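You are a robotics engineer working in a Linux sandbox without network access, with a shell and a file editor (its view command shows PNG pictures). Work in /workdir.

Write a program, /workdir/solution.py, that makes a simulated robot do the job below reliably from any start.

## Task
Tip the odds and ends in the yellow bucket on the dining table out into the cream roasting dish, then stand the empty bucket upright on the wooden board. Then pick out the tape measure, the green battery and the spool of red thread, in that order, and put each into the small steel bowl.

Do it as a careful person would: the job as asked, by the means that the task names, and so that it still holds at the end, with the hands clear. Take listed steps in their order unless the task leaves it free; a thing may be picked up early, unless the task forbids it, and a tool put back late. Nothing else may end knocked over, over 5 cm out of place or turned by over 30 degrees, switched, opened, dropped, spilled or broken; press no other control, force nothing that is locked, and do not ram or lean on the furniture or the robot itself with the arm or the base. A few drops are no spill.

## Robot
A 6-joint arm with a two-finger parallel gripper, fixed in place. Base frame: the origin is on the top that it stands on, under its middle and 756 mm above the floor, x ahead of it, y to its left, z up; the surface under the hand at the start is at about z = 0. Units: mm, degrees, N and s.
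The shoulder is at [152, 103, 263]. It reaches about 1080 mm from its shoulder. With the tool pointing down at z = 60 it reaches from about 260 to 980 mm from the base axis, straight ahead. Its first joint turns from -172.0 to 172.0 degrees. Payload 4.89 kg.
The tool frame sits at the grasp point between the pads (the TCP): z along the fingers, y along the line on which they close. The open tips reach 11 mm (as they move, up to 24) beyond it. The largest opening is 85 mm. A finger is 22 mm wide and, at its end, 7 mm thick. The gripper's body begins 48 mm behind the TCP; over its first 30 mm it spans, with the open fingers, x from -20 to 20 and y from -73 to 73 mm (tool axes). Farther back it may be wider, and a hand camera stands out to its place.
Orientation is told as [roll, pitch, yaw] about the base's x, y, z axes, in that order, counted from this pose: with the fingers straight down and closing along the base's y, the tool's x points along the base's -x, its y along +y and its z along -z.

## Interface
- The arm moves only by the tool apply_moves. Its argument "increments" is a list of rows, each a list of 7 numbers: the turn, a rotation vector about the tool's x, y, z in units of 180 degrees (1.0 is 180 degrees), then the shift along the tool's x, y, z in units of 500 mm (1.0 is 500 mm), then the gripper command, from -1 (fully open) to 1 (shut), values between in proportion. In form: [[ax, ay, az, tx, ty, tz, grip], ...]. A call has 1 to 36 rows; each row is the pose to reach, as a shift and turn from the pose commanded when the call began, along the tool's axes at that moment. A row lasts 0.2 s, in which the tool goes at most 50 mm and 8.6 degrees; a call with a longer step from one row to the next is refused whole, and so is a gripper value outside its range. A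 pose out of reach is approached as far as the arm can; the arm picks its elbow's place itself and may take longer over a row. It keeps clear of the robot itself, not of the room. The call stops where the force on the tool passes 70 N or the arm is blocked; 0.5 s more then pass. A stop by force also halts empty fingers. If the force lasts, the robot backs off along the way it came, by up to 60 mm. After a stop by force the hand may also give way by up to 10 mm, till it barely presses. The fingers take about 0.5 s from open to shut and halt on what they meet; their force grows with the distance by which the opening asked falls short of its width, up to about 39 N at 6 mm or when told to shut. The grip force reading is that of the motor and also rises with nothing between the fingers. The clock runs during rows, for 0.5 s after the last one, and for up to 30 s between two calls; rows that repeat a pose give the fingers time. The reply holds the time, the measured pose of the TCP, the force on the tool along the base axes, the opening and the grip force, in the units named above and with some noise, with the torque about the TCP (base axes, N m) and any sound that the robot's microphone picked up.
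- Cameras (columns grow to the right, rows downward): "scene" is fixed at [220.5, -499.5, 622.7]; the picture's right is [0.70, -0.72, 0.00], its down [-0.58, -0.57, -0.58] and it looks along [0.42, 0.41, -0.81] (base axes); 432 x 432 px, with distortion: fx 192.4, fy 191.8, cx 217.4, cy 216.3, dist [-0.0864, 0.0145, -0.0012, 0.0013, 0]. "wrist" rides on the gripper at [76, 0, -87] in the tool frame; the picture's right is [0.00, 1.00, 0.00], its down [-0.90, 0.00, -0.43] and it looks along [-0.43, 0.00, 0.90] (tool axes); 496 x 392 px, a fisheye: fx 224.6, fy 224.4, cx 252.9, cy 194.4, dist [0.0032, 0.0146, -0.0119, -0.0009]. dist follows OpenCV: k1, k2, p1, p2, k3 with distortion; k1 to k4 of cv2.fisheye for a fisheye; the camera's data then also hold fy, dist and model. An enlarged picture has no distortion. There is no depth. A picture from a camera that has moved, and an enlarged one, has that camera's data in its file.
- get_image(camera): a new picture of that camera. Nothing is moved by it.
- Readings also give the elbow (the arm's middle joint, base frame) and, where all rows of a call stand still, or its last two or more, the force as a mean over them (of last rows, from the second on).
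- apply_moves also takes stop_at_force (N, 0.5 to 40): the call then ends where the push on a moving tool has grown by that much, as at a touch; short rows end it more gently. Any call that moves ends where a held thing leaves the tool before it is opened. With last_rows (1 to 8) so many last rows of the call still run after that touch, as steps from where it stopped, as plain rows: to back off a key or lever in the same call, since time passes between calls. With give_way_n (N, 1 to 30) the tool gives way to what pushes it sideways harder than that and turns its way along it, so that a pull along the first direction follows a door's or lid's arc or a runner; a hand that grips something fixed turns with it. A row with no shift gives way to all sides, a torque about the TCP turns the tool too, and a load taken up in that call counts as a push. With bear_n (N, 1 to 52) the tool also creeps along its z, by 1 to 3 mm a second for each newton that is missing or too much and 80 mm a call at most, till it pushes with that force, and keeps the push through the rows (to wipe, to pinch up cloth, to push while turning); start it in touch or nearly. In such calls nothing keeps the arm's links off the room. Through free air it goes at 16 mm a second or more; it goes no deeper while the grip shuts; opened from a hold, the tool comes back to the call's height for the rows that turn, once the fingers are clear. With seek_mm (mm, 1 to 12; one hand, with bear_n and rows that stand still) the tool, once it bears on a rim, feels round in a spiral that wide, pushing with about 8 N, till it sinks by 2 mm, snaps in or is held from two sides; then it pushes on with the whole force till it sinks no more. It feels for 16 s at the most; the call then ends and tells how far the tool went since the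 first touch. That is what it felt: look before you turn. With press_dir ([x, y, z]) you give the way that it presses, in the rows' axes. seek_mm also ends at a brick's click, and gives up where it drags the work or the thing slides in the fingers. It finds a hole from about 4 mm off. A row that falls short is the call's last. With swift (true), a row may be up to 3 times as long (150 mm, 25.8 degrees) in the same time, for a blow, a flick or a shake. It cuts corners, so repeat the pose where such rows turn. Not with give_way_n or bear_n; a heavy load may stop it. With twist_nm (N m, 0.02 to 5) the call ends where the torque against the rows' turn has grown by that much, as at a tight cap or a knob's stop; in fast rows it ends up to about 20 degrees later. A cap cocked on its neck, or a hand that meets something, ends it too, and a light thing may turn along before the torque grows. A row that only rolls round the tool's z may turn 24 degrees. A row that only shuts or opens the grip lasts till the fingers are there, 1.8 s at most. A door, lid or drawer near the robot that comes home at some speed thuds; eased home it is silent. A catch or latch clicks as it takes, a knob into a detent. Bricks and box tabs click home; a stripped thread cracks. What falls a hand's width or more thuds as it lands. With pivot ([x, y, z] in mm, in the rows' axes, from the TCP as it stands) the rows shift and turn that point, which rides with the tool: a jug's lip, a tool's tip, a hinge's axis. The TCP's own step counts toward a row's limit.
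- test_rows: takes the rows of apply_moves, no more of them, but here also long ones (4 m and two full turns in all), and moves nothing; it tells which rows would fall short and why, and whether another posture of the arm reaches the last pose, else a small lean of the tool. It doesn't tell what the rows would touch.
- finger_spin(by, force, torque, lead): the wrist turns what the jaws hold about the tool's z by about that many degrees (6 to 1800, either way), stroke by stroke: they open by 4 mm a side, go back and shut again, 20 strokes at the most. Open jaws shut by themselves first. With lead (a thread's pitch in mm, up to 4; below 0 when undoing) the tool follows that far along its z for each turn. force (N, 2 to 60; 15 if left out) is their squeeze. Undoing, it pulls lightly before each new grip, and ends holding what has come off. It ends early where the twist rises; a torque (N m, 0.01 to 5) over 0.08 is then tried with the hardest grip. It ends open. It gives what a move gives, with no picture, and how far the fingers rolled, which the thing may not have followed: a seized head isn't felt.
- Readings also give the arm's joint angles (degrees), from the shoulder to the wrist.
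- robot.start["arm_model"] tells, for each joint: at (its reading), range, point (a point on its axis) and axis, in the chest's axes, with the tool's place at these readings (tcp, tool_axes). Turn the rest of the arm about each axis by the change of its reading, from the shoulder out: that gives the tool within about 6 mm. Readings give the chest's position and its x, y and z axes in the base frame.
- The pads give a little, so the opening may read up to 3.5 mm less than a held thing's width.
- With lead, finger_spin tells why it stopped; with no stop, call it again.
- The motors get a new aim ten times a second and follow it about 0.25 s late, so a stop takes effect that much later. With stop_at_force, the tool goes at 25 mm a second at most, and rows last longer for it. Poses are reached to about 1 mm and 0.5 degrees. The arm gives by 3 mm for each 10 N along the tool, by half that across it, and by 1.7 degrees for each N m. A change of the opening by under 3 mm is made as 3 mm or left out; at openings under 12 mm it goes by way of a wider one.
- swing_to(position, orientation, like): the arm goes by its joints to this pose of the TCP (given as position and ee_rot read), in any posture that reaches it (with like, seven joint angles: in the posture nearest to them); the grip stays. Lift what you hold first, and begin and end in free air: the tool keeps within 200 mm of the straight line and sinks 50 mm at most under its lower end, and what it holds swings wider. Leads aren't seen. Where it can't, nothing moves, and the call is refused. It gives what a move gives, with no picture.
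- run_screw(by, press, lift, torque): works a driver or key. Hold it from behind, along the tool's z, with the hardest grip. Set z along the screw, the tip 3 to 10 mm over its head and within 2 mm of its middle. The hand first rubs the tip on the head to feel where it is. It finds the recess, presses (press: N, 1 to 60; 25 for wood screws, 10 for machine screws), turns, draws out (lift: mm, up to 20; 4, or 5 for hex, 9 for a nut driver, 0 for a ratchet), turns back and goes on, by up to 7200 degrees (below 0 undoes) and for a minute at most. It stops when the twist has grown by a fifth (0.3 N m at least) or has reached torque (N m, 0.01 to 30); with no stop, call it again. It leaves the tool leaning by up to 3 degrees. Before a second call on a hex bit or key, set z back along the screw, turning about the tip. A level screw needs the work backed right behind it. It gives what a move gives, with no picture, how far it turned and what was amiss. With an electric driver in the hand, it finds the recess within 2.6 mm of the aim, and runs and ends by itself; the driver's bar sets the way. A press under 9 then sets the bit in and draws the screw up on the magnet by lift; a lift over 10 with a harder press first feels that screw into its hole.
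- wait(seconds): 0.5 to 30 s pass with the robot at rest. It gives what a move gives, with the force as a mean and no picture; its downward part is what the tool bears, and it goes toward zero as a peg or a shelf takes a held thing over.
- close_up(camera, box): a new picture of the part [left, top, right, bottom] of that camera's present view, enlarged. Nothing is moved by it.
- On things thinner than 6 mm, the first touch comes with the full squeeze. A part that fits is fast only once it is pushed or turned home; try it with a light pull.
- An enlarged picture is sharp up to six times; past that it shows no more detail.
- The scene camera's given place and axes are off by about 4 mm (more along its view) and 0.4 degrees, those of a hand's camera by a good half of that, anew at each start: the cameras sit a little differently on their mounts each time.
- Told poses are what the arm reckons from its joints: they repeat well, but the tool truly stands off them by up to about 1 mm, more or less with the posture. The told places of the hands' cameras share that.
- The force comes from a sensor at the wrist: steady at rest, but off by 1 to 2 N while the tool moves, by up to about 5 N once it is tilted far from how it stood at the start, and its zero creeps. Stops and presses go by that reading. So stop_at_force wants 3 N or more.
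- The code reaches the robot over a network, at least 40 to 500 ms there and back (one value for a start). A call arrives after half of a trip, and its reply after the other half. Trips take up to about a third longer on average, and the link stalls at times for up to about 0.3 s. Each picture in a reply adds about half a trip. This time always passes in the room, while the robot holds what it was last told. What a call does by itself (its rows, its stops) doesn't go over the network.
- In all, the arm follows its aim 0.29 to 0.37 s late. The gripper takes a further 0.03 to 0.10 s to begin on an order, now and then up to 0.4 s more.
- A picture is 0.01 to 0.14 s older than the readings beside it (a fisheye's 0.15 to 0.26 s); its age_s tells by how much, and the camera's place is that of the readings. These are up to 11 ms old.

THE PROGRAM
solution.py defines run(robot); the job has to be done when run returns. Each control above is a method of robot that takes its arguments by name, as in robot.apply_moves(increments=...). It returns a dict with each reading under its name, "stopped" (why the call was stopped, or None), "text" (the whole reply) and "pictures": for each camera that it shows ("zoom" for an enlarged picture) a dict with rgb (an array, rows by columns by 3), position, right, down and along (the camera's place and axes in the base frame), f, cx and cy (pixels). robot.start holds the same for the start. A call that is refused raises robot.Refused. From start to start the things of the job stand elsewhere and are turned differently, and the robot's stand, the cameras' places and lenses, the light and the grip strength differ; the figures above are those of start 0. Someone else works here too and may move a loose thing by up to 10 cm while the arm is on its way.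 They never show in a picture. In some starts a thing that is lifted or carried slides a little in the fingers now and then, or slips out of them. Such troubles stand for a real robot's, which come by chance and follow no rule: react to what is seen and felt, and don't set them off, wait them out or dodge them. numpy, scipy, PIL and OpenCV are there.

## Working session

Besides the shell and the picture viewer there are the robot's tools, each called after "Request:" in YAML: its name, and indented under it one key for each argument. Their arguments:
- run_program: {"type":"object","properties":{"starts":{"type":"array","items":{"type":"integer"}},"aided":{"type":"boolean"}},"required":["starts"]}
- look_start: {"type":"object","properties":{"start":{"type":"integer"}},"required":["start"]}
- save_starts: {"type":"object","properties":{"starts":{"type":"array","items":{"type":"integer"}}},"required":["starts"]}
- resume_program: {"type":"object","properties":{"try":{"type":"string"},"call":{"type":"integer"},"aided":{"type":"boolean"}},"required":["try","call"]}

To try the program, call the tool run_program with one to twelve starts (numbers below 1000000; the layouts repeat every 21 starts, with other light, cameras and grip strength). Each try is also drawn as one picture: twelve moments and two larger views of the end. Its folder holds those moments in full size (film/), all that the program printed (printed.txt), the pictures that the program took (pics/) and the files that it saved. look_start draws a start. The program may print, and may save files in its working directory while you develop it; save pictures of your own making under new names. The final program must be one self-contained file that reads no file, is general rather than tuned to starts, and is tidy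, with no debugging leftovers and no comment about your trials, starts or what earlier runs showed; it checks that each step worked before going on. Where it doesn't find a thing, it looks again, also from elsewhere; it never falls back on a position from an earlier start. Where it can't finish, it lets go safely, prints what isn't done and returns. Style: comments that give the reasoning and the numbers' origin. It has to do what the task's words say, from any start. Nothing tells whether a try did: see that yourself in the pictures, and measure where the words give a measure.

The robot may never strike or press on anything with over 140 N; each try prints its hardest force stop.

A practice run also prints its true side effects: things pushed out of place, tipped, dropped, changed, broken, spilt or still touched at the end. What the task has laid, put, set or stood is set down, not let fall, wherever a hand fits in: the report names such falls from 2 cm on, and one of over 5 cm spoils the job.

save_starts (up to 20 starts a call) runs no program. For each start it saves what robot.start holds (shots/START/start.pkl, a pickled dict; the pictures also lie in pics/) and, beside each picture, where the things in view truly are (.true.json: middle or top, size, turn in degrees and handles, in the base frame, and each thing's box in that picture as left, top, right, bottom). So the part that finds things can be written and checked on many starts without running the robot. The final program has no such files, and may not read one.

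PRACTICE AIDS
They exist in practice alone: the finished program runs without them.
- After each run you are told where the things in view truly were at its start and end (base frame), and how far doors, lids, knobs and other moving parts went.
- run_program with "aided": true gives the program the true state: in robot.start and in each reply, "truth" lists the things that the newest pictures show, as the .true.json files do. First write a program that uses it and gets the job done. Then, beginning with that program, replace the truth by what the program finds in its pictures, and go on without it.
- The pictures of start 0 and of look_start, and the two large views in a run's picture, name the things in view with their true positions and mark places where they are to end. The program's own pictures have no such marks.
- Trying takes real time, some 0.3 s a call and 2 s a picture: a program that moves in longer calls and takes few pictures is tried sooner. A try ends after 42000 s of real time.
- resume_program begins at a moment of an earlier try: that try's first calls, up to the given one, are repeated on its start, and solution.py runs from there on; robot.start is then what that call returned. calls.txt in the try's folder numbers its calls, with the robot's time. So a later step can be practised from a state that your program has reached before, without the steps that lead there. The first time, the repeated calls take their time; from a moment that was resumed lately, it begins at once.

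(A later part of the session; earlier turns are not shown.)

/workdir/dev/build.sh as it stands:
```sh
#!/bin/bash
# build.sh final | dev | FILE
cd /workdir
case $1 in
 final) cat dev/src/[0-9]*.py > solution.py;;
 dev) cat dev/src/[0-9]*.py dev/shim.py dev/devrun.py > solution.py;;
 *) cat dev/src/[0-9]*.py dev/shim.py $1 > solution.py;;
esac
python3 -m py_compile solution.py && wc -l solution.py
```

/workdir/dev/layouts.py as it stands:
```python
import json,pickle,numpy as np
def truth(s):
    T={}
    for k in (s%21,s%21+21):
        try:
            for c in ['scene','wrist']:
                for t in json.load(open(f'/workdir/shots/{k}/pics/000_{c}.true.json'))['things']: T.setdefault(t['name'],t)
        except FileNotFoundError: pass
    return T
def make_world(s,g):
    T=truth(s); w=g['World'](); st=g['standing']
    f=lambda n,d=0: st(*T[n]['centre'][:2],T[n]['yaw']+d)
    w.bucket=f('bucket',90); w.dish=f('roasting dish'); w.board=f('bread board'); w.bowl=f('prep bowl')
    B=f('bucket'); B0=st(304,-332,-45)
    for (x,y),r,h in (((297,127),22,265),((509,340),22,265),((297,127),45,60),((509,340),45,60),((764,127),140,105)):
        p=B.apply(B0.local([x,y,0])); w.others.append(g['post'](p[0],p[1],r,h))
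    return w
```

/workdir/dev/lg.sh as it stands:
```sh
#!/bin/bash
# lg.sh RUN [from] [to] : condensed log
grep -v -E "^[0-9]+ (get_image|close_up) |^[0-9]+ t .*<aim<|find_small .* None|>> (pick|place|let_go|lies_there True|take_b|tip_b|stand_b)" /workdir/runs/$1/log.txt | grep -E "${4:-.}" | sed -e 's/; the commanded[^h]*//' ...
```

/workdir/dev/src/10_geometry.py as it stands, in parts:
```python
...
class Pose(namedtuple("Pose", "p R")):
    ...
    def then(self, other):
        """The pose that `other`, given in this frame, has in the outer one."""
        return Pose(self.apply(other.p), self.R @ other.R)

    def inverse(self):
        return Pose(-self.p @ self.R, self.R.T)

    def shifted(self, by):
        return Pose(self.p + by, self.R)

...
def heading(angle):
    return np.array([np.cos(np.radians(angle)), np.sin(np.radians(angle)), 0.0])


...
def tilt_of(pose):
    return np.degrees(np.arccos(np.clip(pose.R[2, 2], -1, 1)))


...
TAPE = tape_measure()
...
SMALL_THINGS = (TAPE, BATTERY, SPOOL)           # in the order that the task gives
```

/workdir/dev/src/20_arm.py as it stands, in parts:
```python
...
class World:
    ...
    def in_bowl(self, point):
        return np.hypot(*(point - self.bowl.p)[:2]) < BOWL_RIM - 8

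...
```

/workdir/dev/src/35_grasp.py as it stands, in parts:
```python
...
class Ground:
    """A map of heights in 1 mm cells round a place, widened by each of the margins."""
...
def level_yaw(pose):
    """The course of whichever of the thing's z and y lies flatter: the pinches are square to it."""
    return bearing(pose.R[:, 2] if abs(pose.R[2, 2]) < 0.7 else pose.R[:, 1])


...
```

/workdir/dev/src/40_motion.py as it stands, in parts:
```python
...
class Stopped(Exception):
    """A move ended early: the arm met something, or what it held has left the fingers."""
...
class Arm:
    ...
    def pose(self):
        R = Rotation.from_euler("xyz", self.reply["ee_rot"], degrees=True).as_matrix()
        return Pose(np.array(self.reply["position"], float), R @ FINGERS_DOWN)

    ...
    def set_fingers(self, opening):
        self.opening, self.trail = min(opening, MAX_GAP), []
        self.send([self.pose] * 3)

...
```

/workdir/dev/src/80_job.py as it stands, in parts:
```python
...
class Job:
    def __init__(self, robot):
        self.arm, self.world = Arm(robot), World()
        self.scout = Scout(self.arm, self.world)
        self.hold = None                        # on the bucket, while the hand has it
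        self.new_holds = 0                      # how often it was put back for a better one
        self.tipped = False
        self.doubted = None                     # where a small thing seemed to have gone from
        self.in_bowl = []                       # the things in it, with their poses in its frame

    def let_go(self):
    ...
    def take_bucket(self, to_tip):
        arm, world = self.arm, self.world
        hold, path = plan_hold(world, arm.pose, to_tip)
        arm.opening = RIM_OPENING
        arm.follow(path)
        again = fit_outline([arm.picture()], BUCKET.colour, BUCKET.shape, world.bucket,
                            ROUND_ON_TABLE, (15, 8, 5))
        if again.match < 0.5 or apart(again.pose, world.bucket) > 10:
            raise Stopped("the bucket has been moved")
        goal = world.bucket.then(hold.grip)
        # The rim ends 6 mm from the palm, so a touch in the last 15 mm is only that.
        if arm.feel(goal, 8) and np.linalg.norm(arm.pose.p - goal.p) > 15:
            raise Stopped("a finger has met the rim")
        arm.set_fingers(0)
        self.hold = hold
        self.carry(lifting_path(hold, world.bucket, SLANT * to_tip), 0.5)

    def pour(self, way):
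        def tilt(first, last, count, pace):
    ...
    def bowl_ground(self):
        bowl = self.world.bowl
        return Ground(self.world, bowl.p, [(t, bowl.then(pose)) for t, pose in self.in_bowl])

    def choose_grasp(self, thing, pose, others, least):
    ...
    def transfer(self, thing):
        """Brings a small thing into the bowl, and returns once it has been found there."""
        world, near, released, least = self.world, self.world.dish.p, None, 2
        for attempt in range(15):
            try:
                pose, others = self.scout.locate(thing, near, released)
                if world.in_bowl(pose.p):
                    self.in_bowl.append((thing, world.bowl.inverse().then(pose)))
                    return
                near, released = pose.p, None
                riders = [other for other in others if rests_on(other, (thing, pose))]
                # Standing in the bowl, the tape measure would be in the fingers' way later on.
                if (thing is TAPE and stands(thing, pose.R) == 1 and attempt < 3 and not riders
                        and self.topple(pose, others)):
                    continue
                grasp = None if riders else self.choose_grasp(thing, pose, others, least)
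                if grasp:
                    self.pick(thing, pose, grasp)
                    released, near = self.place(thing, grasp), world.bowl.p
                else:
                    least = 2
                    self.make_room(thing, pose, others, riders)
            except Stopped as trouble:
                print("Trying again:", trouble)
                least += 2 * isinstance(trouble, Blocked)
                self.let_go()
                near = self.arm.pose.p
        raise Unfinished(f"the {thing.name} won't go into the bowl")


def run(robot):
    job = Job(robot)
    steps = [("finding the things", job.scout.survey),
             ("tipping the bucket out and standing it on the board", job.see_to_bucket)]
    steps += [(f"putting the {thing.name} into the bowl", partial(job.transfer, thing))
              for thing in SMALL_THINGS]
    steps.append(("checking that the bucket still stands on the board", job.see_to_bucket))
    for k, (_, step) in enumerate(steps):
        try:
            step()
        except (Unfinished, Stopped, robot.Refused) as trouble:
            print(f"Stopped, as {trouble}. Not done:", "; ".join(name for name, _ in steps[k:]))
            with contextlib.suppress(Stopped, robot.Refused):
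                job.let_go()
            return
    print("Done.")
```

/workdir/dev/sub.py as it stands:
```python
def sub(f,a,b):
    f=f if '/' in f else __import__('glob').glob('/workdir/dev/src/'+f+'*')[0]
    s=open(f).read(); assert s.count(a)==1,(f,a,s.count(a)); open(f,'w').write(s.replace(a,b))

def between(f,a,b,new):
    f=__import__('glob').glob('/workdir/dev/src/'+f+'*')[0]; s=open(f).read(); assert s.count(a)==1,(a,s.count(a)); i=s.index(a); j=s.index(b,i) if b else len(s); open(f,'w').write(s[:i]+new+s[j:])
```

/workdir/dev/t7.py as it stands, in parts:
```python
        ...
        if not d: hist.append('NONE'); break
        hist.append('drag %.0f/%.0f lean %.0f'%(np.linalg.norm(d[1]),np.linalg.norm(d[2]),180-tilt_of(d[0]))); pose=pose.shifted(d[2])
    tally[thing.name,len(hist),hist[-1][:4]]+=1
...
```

```bash
cd /workdir; cat > dev/e.py <<'EOF'
exec(open('dev/sub.py').read())
sub('80','''        self.in_bowl = []                       # the things in it, with their poses in its frame
''','''        self.in_bowl = {}                       # by name, the things' poses in the bowl's frame
        self.last_seen = []                     # the names of those that the last look showed there
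''')
sub('80','''        return Ground(self.world, bowl.p, [(t, bowl.then(pose)) for t, pose in self.in_bowl])
''','''        return Ground(self.world, bowl.p, [(t, bowl.then(self.in_bowl[t.name]))
                                           for t in SMALL_THINGS if t.name in self.in_bowl])
''')
sub('80','''        world, near, released, least = self.world, self.world.dish.p, None, 2
''','''        world, near, released, least = self.world, self.world.dish.p, None, 2
        if thing.name in self.in_bowl:
            near, released = world.bowl.p, world.bowl.then(self.in_bowl.pop(thing.name))
''')
sub('80','''                    self.in_bowl.append((thing, world.bowl.inverse().then(pose)))
''','''                    self.in_bowl[thing.name] = world.bowl.inverse().then(pose)
                    self.last_seen = [thing.name] + [other.name for other, _ in others]
''')
sub('80','''won't go into the bowl")
''','''won't go into the bowl")

    def check_bowl(self):
        """Setting one thing down may have hidden an earlier one, or else knocked it out."""
        for thing in SMALL_THINGS:
            if thing.name not in self.last_seen:
                self.transfer(thing)
''')
sub('80','''    steps.append(("checking that the bucket still stands on the board", job.see_to_bucket))
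''','''    steps += [("checking that all three are still in the bowl", job.check_bowl),
              ("checking that the bucket still stands on the board", job.see_to_bucket)]
''')
sub('80','''        arm.set_fingers(0)
        self.hold = hold
''','''        arm.set_fingers(0)
        if not arm.holds_something:
            raise Stopped("the fingers have missed the rim")
        self.hold = hold
''')
sub('dev/t7.py','''hist.append('drag %.0f/%.0f lean %.0f'%(np.linalg.norm(d[1]),np.linalg.norm(d[2]),180-tilt_of(d[0]))); pose=pose.shifted(d[2])''','''ac=heading(level_yaw(pose)+90)*(thing is not TAPE and abs(pose.R[2,2])<0.7); sh=d[1]-0.5*(d[1]@ac)*ac; hist.append('drag %.0f/%.0f lean %.0f'%(np.linalg.norm(d[1]),np.linalg.norm(sh),180-tilt_of(d[0]))); pose=pose.shifted(sh)''')
EOF
python3 dev/e.py; for f in dev/src/*.py; do python3 - "$f" <<'EOF'
import sys
f=sys.argv[1]; s=open(f).read().rstrip('\n')+('\n' if '80_' in f else '\n\n\n'); open(f,'w').write(s)
EOF
done; dev/build.sh dev; OMP_NUM_THREADS=1 timeout 500 python3 dev/t7.py 1 12 | tail -3
```

```text
2231 solution.py
[(('battery', 1, 'gras'), 1), (('battery', 2, 'gras'), 3), (('spool', 1, 'gras'), 1), (('spool', 2, 'gras'), 4), (('tape measure', 1, 'gras'), 1), (('tape measure', 2, 'gras'), 2)]
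```

Request:
run_program:
  starts: [25,10,101,102,103,104,2005,2006,2007,2008]
  aided: true

```text
start 25: the program ran to its end; ended at 378 s after 191 calls; force stops 0; side effects: none; picture: runs/019_start25/film.png
truly, at the start (base frame, mm): bucket middle [304.0, -262.0, 133.0], turned -45.0 degrees; roasting dish middle [702.0, -459.0, 30.0], turned -140.0 degrees; bread board middle [523.0, 0.0, 8.0], turned 45.0 degrees; tape measure middle [332.0, -233.0, 37.0], turned -45.0 degrees; prep bowl middle [896.0, -309.0, 30.0], turned 179.0 degrees; battery middle [255.0, -254.0, 11.0], turned -45.0 degrees; spool of thread middle [304.0, -318.0, 24.0], turned -45.0 degrees; bucket handle middle [210.0, -355.0, 238.0], turned to 93.0 degrees (shut 93.0, open -93.0)
truly, at the end (base frame, mm): bucket middle [526.0, -7.0, 149.0], turned -27.0 degrees; roasting dish middle [702.0, -459.0, 30.0], turned -140.0 degrees; bread board middle [523.0, 0.0, 8.0], turned 45.0 degrees; tape measure middle [891.0, -307.0, 26.0], turned -112.0 degrees; prep bowl middle [895.0, -310.0, 30.0], turned 179.0 degrees; battery middle [881.0, -339.0, 48.0], turned 119.0 degrees; spool of thread middle [935.0, -323.0, 41.0], turned 78.0 degrees; bucket handle middle [465.0, -125.0, 254.0], turned to 93.0 degrees (shut 93.0, open -93.0)
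truly, parts that move: bucket handle turns from 93 (shut) to -93 (open) degrees: 93 at the start, 66.9 to 93 on the way, 93 at the end
Done.

start 10: the program ran to its end; ended at 422 s after 211 calls; force stops 0; side effects: none; picture: runs/019_start10/film.png
truly, at the start (base frame, mm): bucket middle [304.0, -262.0, 133.0], turned -45.0 degrees; roasting dish middle [587.0, -516.0, 30.0], turned -45.0 degrees; bread board middle [523.0, 0.0, 8.0], turned 45.0 degrees; tape measure middle [332.0, -233.0, 37.0], turned -45.0 degrees; prep bowl middle [1001.0, -116.0, 30.0], turned -117.0 degrees; battery middle [255.0, -254.0, 11.0], turned -45.0 degrees; spool of thread middle [304.0, -318.0, 24.0], turned -45.0 degrees; bucket handle middle [210.0, -355.0, 238.0], turned to 93.0 degrees (shut 93.0, open -93.0)
truly, at the end (base frame, mm): bucket middle [529.0, -7.0, 149.0], turned 8.0 degrees; roasting dish middle [587.0, -516.0, 30.0], turned -45.0 degrees; bread board middle [523.0, 0.0, 8.0], turned 45.0 degrees; tape measure middle [996.0, -116.0, 27.0], turned -68.0 degrees; prep bowl middle [1000.0, -115.0, 30.0], turned -116.0 degrees; battery middle [972.0, -153.0, 40.0], turned -125.0 degrees; spool of thread middle [962.0, -117.0, 51.0], turned -138.0 degrees; bucket handle middle [548.0, -138.0, 254.0], turned to 93.0 degrees (shut 93.0, open -93.0)
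truly, parts that move: bucket handle turns from 93 (shut) to -93 (open) degrees: 93 at the start, 65.6 to 93 on the way, 93 at the end
Done.

start 101: the program ran to its end; ended at 330 s after 183 calls; force stops 0; side effects: none; picture: runs/019_start101/film.png
truly, at the start (base frame, mm): bucket middle [339.0, -297.0, 133.0], turned -45.0 degrees; roasting dish middle [699.0, -523.0, 30.0], turned 57.0 degrees; bread board middle [559.0, -35.0, 8.0], turned 45.0 degrees; tape measure middle [368.0, -269.0, 37.0], turned -45.0 degrees; prep bowl middle [934.0, -278.0, 30.0], turned 61.0 degrees; battery middle [290.0, -290.0, 11.0], turned -45.0 degrees; spool of thread middle [339.0, -354.0, 24.0], turned -45.0 degrees; bucket handle middle [246.0, -391.0, 238.0], turned to 93.0 degrees (shut 93.0, open -93.0)
truly, at the end (base frame, mm): bucket middle [559.0, -39.0, 149.0], turned -47.0 degrees; roasting dish middle [699.0, -523.0, 30.0], turned 57.0 degrees; bread board middle [559.0, -35.0, 8.0], turned 45.0 degrees; tape measure middle [930.0, -271.0, 27.0], turned -138.0 degrees; prep bowl middle [931.0, -276.0, 30.0], turned 62.0 degrees; battery middle [912.0, -295.0, 49.0], turned 56.0 degrees; spool of thread middle [969.0, -297.0, 45.0], turned -44.0 degrees; bucket handle middle [462.0, -130.0, 254.0], turned to 93.0 degrees (shut 93.0, open -93.0)
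truly, parts that move: bucket handle turns from 93 (shut) to -93 (open) degrees: 93 at the start, 67.3 to 93 on the way, 93 at the end
Done.

start 102: the program ran to its end; ended at 405 s after 221 calls; force stops 0; side effects: none; picture: runs/019_start102/film.png
truly, at the start (base frame, mm): bucket middle [339.0, -297.0, 133.0], turned -45.0 degrees; roasting dish middle [672.0, -467.0, 30.0], turned 67.0 degrees; bread board middle [559.0, -35.0, 8.0], turned 45.0 degrees; tape measure middle [368.0, -269.0, 37.0], turned -45.0 degrees; prep bowl middle [928.0, -119.0, 30.0], turned 136.0 degrees; battery middle [290.0, -290.0, 11.0], turned -45.0 degrees; spool of thread middle [339.0, -354.0, 24.0], turned -45.0 degrees; bucket handle middle [246.0, -391.0, 238.0], turned to 93.0 degrees (shut 93.0, open -93.0)
truly, at the end (base frame, mm): bucket middle [558.0, -45.0, 149.0], turned 10.0 degrees; roasting dish middle [672.0, -467.0, 30.0], turned 67.0 degrees; bread board middle [559.0, -35.0, 8.0], turned 45.0 degrees; tape measure middle [925.0, -118.0, 28.0], turned 72.0 degrees; prep bowl middle [931.0, -124.0, 30.0], turned 136.0 degrees; battery middle [924.0, -164.0, 27.0], turned -102.0 degrees; spool of thread middle [962.0, -151.0, 45.0], turned -127.0 degrees; bucket handle middle [581.0, -176.0, 254.0], turned to 93.0 degrees (shut 93.0, open -93.0)
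truly, parts that move: bucket handle turns from 93 (shut) to -93 (open) degrees: 93 at the start, 69.4 to 93 on the way, 93 at the end
Trying again: stopped in row 7: the held thing left the tool; the commanded pose is now the measured one
Trying again: stopped in row 7: the held thing left the tool; the commanded pose is now the measured one
Done.

start 103: the program ran to its end; ended at 501 s after 232 calls; force stops 0; side effects: none; picture: runs/019_start103/film.png
truly, at the start (base frame, mm): bucket middle [304.0, -332.0, 133.0], turned -45.0 degrees; roasting dish middle [587.0, -587.0, 30.0], turned -45.0 degrees; bread board middle [523.0, -71.0, 8.0], turned 45.0 degrees; tape measure middle [332.0, -304.0, 37.0], turned -45.0 degrees; prep bowl middle [752.0, -289.0, 30.0], turned -99.0 degrees; battery middle [255.0, -325.0, 11.0], turned -45.0 degrees; spool of thread middle [304.0, -389.0, 24.0], turned -45.0 degrees; bucket handle middle [210.0, -426.0, 238.0], turned to 93.0 degrees (shut 93.0, open -93.0); table candle middle [297.0, 127.0, 185.0], turned -45.0 degrees
truly, at the end (base frame, mm): bucket middle [535.0, -77.0, 149.0], turned -6.0 degrees; roasting dish middle [587.0, -587.0, 30.0], turned -45.0 degrees; bread board middle [523.0, -71.0, 8.0], turned 45.0 degrees; tape measure middle [757.0, -295.0, 26.0], turned 40.0 degrees; prep bowl middle [754.0, -291.0, 30.0], turned -98.0 degrees; battery middle [756.0, -264.0, 53.0], turned 24.0 degrees; spool of thread middle [713.0, -282.0, 58.0], turned -85.0 degrees; bucket handle middle [521.0, -209.0, 254.0], turned to 93.0 degrees (shut 93.0, open -93.0)
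truly, parts that move: bucket handle turns from 93 (shut) to -93 (open) degrees: 93 at the start, 65.8 to 93 on the way, 93 at the end
Trying again: the bucket has slid in the fingers
Done.

start 104: the program ran to its end; ended at 482 s after 262 calls; force stops 0; side effects: none; picture: runs/019_start104/film.png
truly, at the start (base frame, mm): bucket middle [340.0, -297.0, 133.0], turned -45.0 degrees; roasting dish middle [638.0, -476.0, 30.0], turned 51.0 degrees; bread board middle [559.0, -35.0, 8.0], turned 45.0 degrees; tape measure middle [368.0, -269.0, 37.0], turned -45.0 degrees; prep bowl middle [931.0, -309.0, 30.0], turned 116.0 degrees; battery middle [290.0, -289.0, 11.0], turned -45.0 degrees; spool of thread middle [340.0, -353.0, 24.0], turned -45.0 degrees; bucket handle middle [246.0, -391.0, 238.0], turned to 93.0 degrees (shut 93.0, open -93.0)
truly, at the end (base frame, mm): bucket middle [557.0, -34.0, 149.0], turned 12.0 degrees; roasting dish middle [642.0, -473.0, 30.0], turned 53.0 degrees; bread board middle [559.0, -35.0, 8.0], turned 45.0 degrees; tape measure middle [920.0, -311.0, 28.0], turned -5.0 degrees; prep bowl middle [925.0, -305.0, 30.0], turned 114.0 degrees; battery middle [916.0, -334.0, 51.0], turned 66.0 degrees; spool of thread middle [965.0, -293.0, 48.0], turned 10.0 degrees; bucket handle middle [586.0, -164.0, 254.0], turned to 93.0 degrees (shut 93.0, open -93.0)
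truly, parts that move: bucket handle turns from 93 (shut) to -93 (open) degrees: 93 at the start, 60.4 to 93 on the way, 93 at the end
Done.

start 2005: the program ran to its end; ended at 494 s after 236 calls; force stops 0; side effects: none; picture: runs/019_start2005/film.png
truly, at the start (base frame, mm): bucket middle [304.0, -262.0, 133.0], turned -45.0 degrees; roasting dish middle [587.0, -516.0, 30.0], turned -45.0 degrees; bread board middle [523.0, 0.0, 8.0], turned 45.0 degrees; tape measure middle [332.0, -233.0, 37.0], turned -45.0 degrees; prep bowl middle [1001.0, -116.0, 30.0], turned -117.0 degrees; battery middle [255.0, -254.0, 11.0], turned -45.0 degrees; spool of thread middle [304.0, -318.0, 24.0], turned -45.0 degrees; bucket handle middle [210.0, -355.0, 238.0], turned to 93.0 degrees (shut 93.0, open -93.0)
truly, at the end (base frame, mm): bucket middle [527.0, -7.0, 149.0], turned -1.0 degrees; roasting dish middle [587.0, -516.0, 30.0], turned -45.0 degrees; bread board middle [523.0, 0.0, 8.0], turned 45.0 degrees; tape measure middle [996.0, -116.0, 26.0], turned -86.0 degrees; prep bowl middle [1001.0, -116.0, 30.0], turned -117.0 degrees; battery middle [955.0, -111.0, 40.0], turned -5.0 degrees; spool of thread middle [987.0, -144.0, 53.0], turned -40.0 degrees; bucket handle middle [525.0, -140.0, 254.0], turned to 93.0 degrees (shut 93.0, open -93.0)
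truly, parts that move: bucket handle turns from 93 (shut) to -93 (open) degrees: 93 at the start, 70.1 to 93 on the way, 93 at the end
Trying again: stopped in row 7: the held thing left the tool; the commanded pose is now the measured one
Trying again: the tape measure may have been moved
Done.

start 2006: the program ran to its end; ended at 366 s after 190 calls; force stops 0; side effects: none; picture: runs/019_start2006/film.png
truly, at the start (base frame, mm): bucket middle [304.0, -262.0, 133.0], turned -45.0 degrees; roasting dish middle [694.0, -518.0, 30.0], turned 129.0 degrees; bread board middle [523.0, 0.0, 8.0], turned 45.0 degrees; tape measure middle [332.0, -233.0, 37.0], turned -45.0 degrees; prep bowl middle [985.0, -303.0, 30.0], turned 3.0 degrees; battery middle [255.0, -254.0, 11.0], turned -45.0 degrees; spool of thread middle [304.0, -318.0, 24.0], turned -45.0 degrees; bucket handle middle [210.0, -355.0, 238.0], turned to 93.0 degrees (shut 93.0, open -93.0)
truly, at the end (base frame, mm): bucket middle [510.0, 3.0, 149.0], turned -55.0 degrees; roasting dish middle [694.0, -518.0, 30.0], turned 129.0 degrees; bread board middle [523.0, 0.0, 8.0], turned 45.0 degrees; tape measure middle [984.0, -307.0, 28.0], turned -25.0 degrees; prep bowl middle [982.0, -301.0, 30.0], turned 3.0 degrees; battery middle [952.0, -285.0, 45.0], turned 86.0 degrees; spool of thread middle [987.0, -282.0, 58.0], turned 12.0 degrees; bucket handle middle [401.0, -73.0, 254.0], turned to 93.0 degrees (shut 93.0, open -93.0)
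truly, parts that move: bucket handle turns from 93 (shut) to -93 (open) degrees: 93 at the start, 69.2 to 93 on the way, 93 at the end
Done.

start 2007: the program ran to its end; ended at 350 s after 190 calls; force stops 0; side effects: none; picture: runs/019_start2007/film.png
truly, at the start (base frame, mm): bucket middle [339.0, -297.0, 133.0], turned -45.0 degrees; roasting dish middle [608.0, -518.0, 30.0], turned -134.0 degrees; bread board middle [559.0, -35.0, 8.0], turned 45.0 degrees; tape measure middle [368.0, -269.0, 37.0], turned -45.0 degrees; prep bowl middle [791.0, -278.0, 30.0], turned 101.0 degrees; battery middle [290.0, -290.0, 11.0], turned -45.0 degrees; spool of thread middle [339.0, -354.0, 24.0], turned -45.0 degrees; bucket handle middle [246.0, -391.0, 238.0], turned to 93.0 degrees (shut 93.0, open -93.0)
truly, at the end (base frame, mm): bucket middle [561.0, -45.0, 149.0], turned 10.0 degrees; roasting dish middle [608.0, -518.0, 30.0], turned -134.0 degrees; bread board middle [559.0, -35.0, 8.0], turned 45.0 degrees; tape measure middle [797.0, -269.0, 28.0], turned 134.0 degrees; prep bowl middle [793.0, -276.0, 30.0], turned 98.0 degrees; battery middle [776.0, -306.0, 21.0], turned -126.0 degrees; spool of thread middle [754.0, -267.0, 61.0], turned -110.0 degrees; bucket handle middle [583.0, -176.0, 254.0], turned to 93.0 degrees (shut 93.0, open -93.0); table candle middle [332.0, 163.0, 185.0], turned -45.0 degrees; table candle middle [544.0, 375.0, 185.0], turned -45.0 degrees
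truly, parts that move: bucket handle turns from 93 (shut) to -93 (open) degrees: 93 at the start, 69.3 to 93 on the way, 93 at the end
Done.

start 2008: the program ran to its end; ended at 459 s after 225 calls; force stops 0; side effects: none; picture: runs/019_start2008/film.png
truly, at the start (base frame, mm): bucket middle [304.0, -332.0, 133.0], turned -45.0 degrees; roasting dish middle [643.0, -371.0, 30.0], turned -44.0 degrees; bread board middle [523.0, -71.0, 8.0], turned 45.0 degrees; tape measure middle [332.0, -304.0, 37.0], turned -45.0 degrees; prep bowl middle [969.0, -202.0, 30.0], turned -132.0 degrees; battery middle [255.0, -325.0, 11.0], turned -45.0 degrees; spool of thread middle [304.0, -389.0, 24.0], turned -45.0 degrees; bucket handle middle [210.0, -426.0, 238.0], turned to 93.0 degrees (shut 93.0, open -93.0)
truly, at the end (base frame, mm): bucket middle [529.0, -73.0, 149.0], turned 74.0 degrees; roasting dish middle [642.0, -371.0, 30.0], turned -44.0 degrees; bread board middle [523.0, -71.0, 8.0], turned 45.0 degrees; tape measure middle [971.0, -204.0, 27.0], turned 50.0 degrees; prep bowl middle [964.0, -202.0, 30.0], turned -133.0 degrees; battery middle [930.0, -190.0, 22.0], turned -51.0 degrees; spool of thread middle [921.0, -194.0, 46.0], turned -4.0 degrees; bucket handle middle [657.0, -110.0, 254.0], turned to 93.0 degrees (shut 93.0, open -93.0)
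truly, parts that move: bucket handle turns from 93 (shut) to -93 (open) degrees: 93 at the start, 72.9 to 93 on the way, 93 at the end
Done.
```

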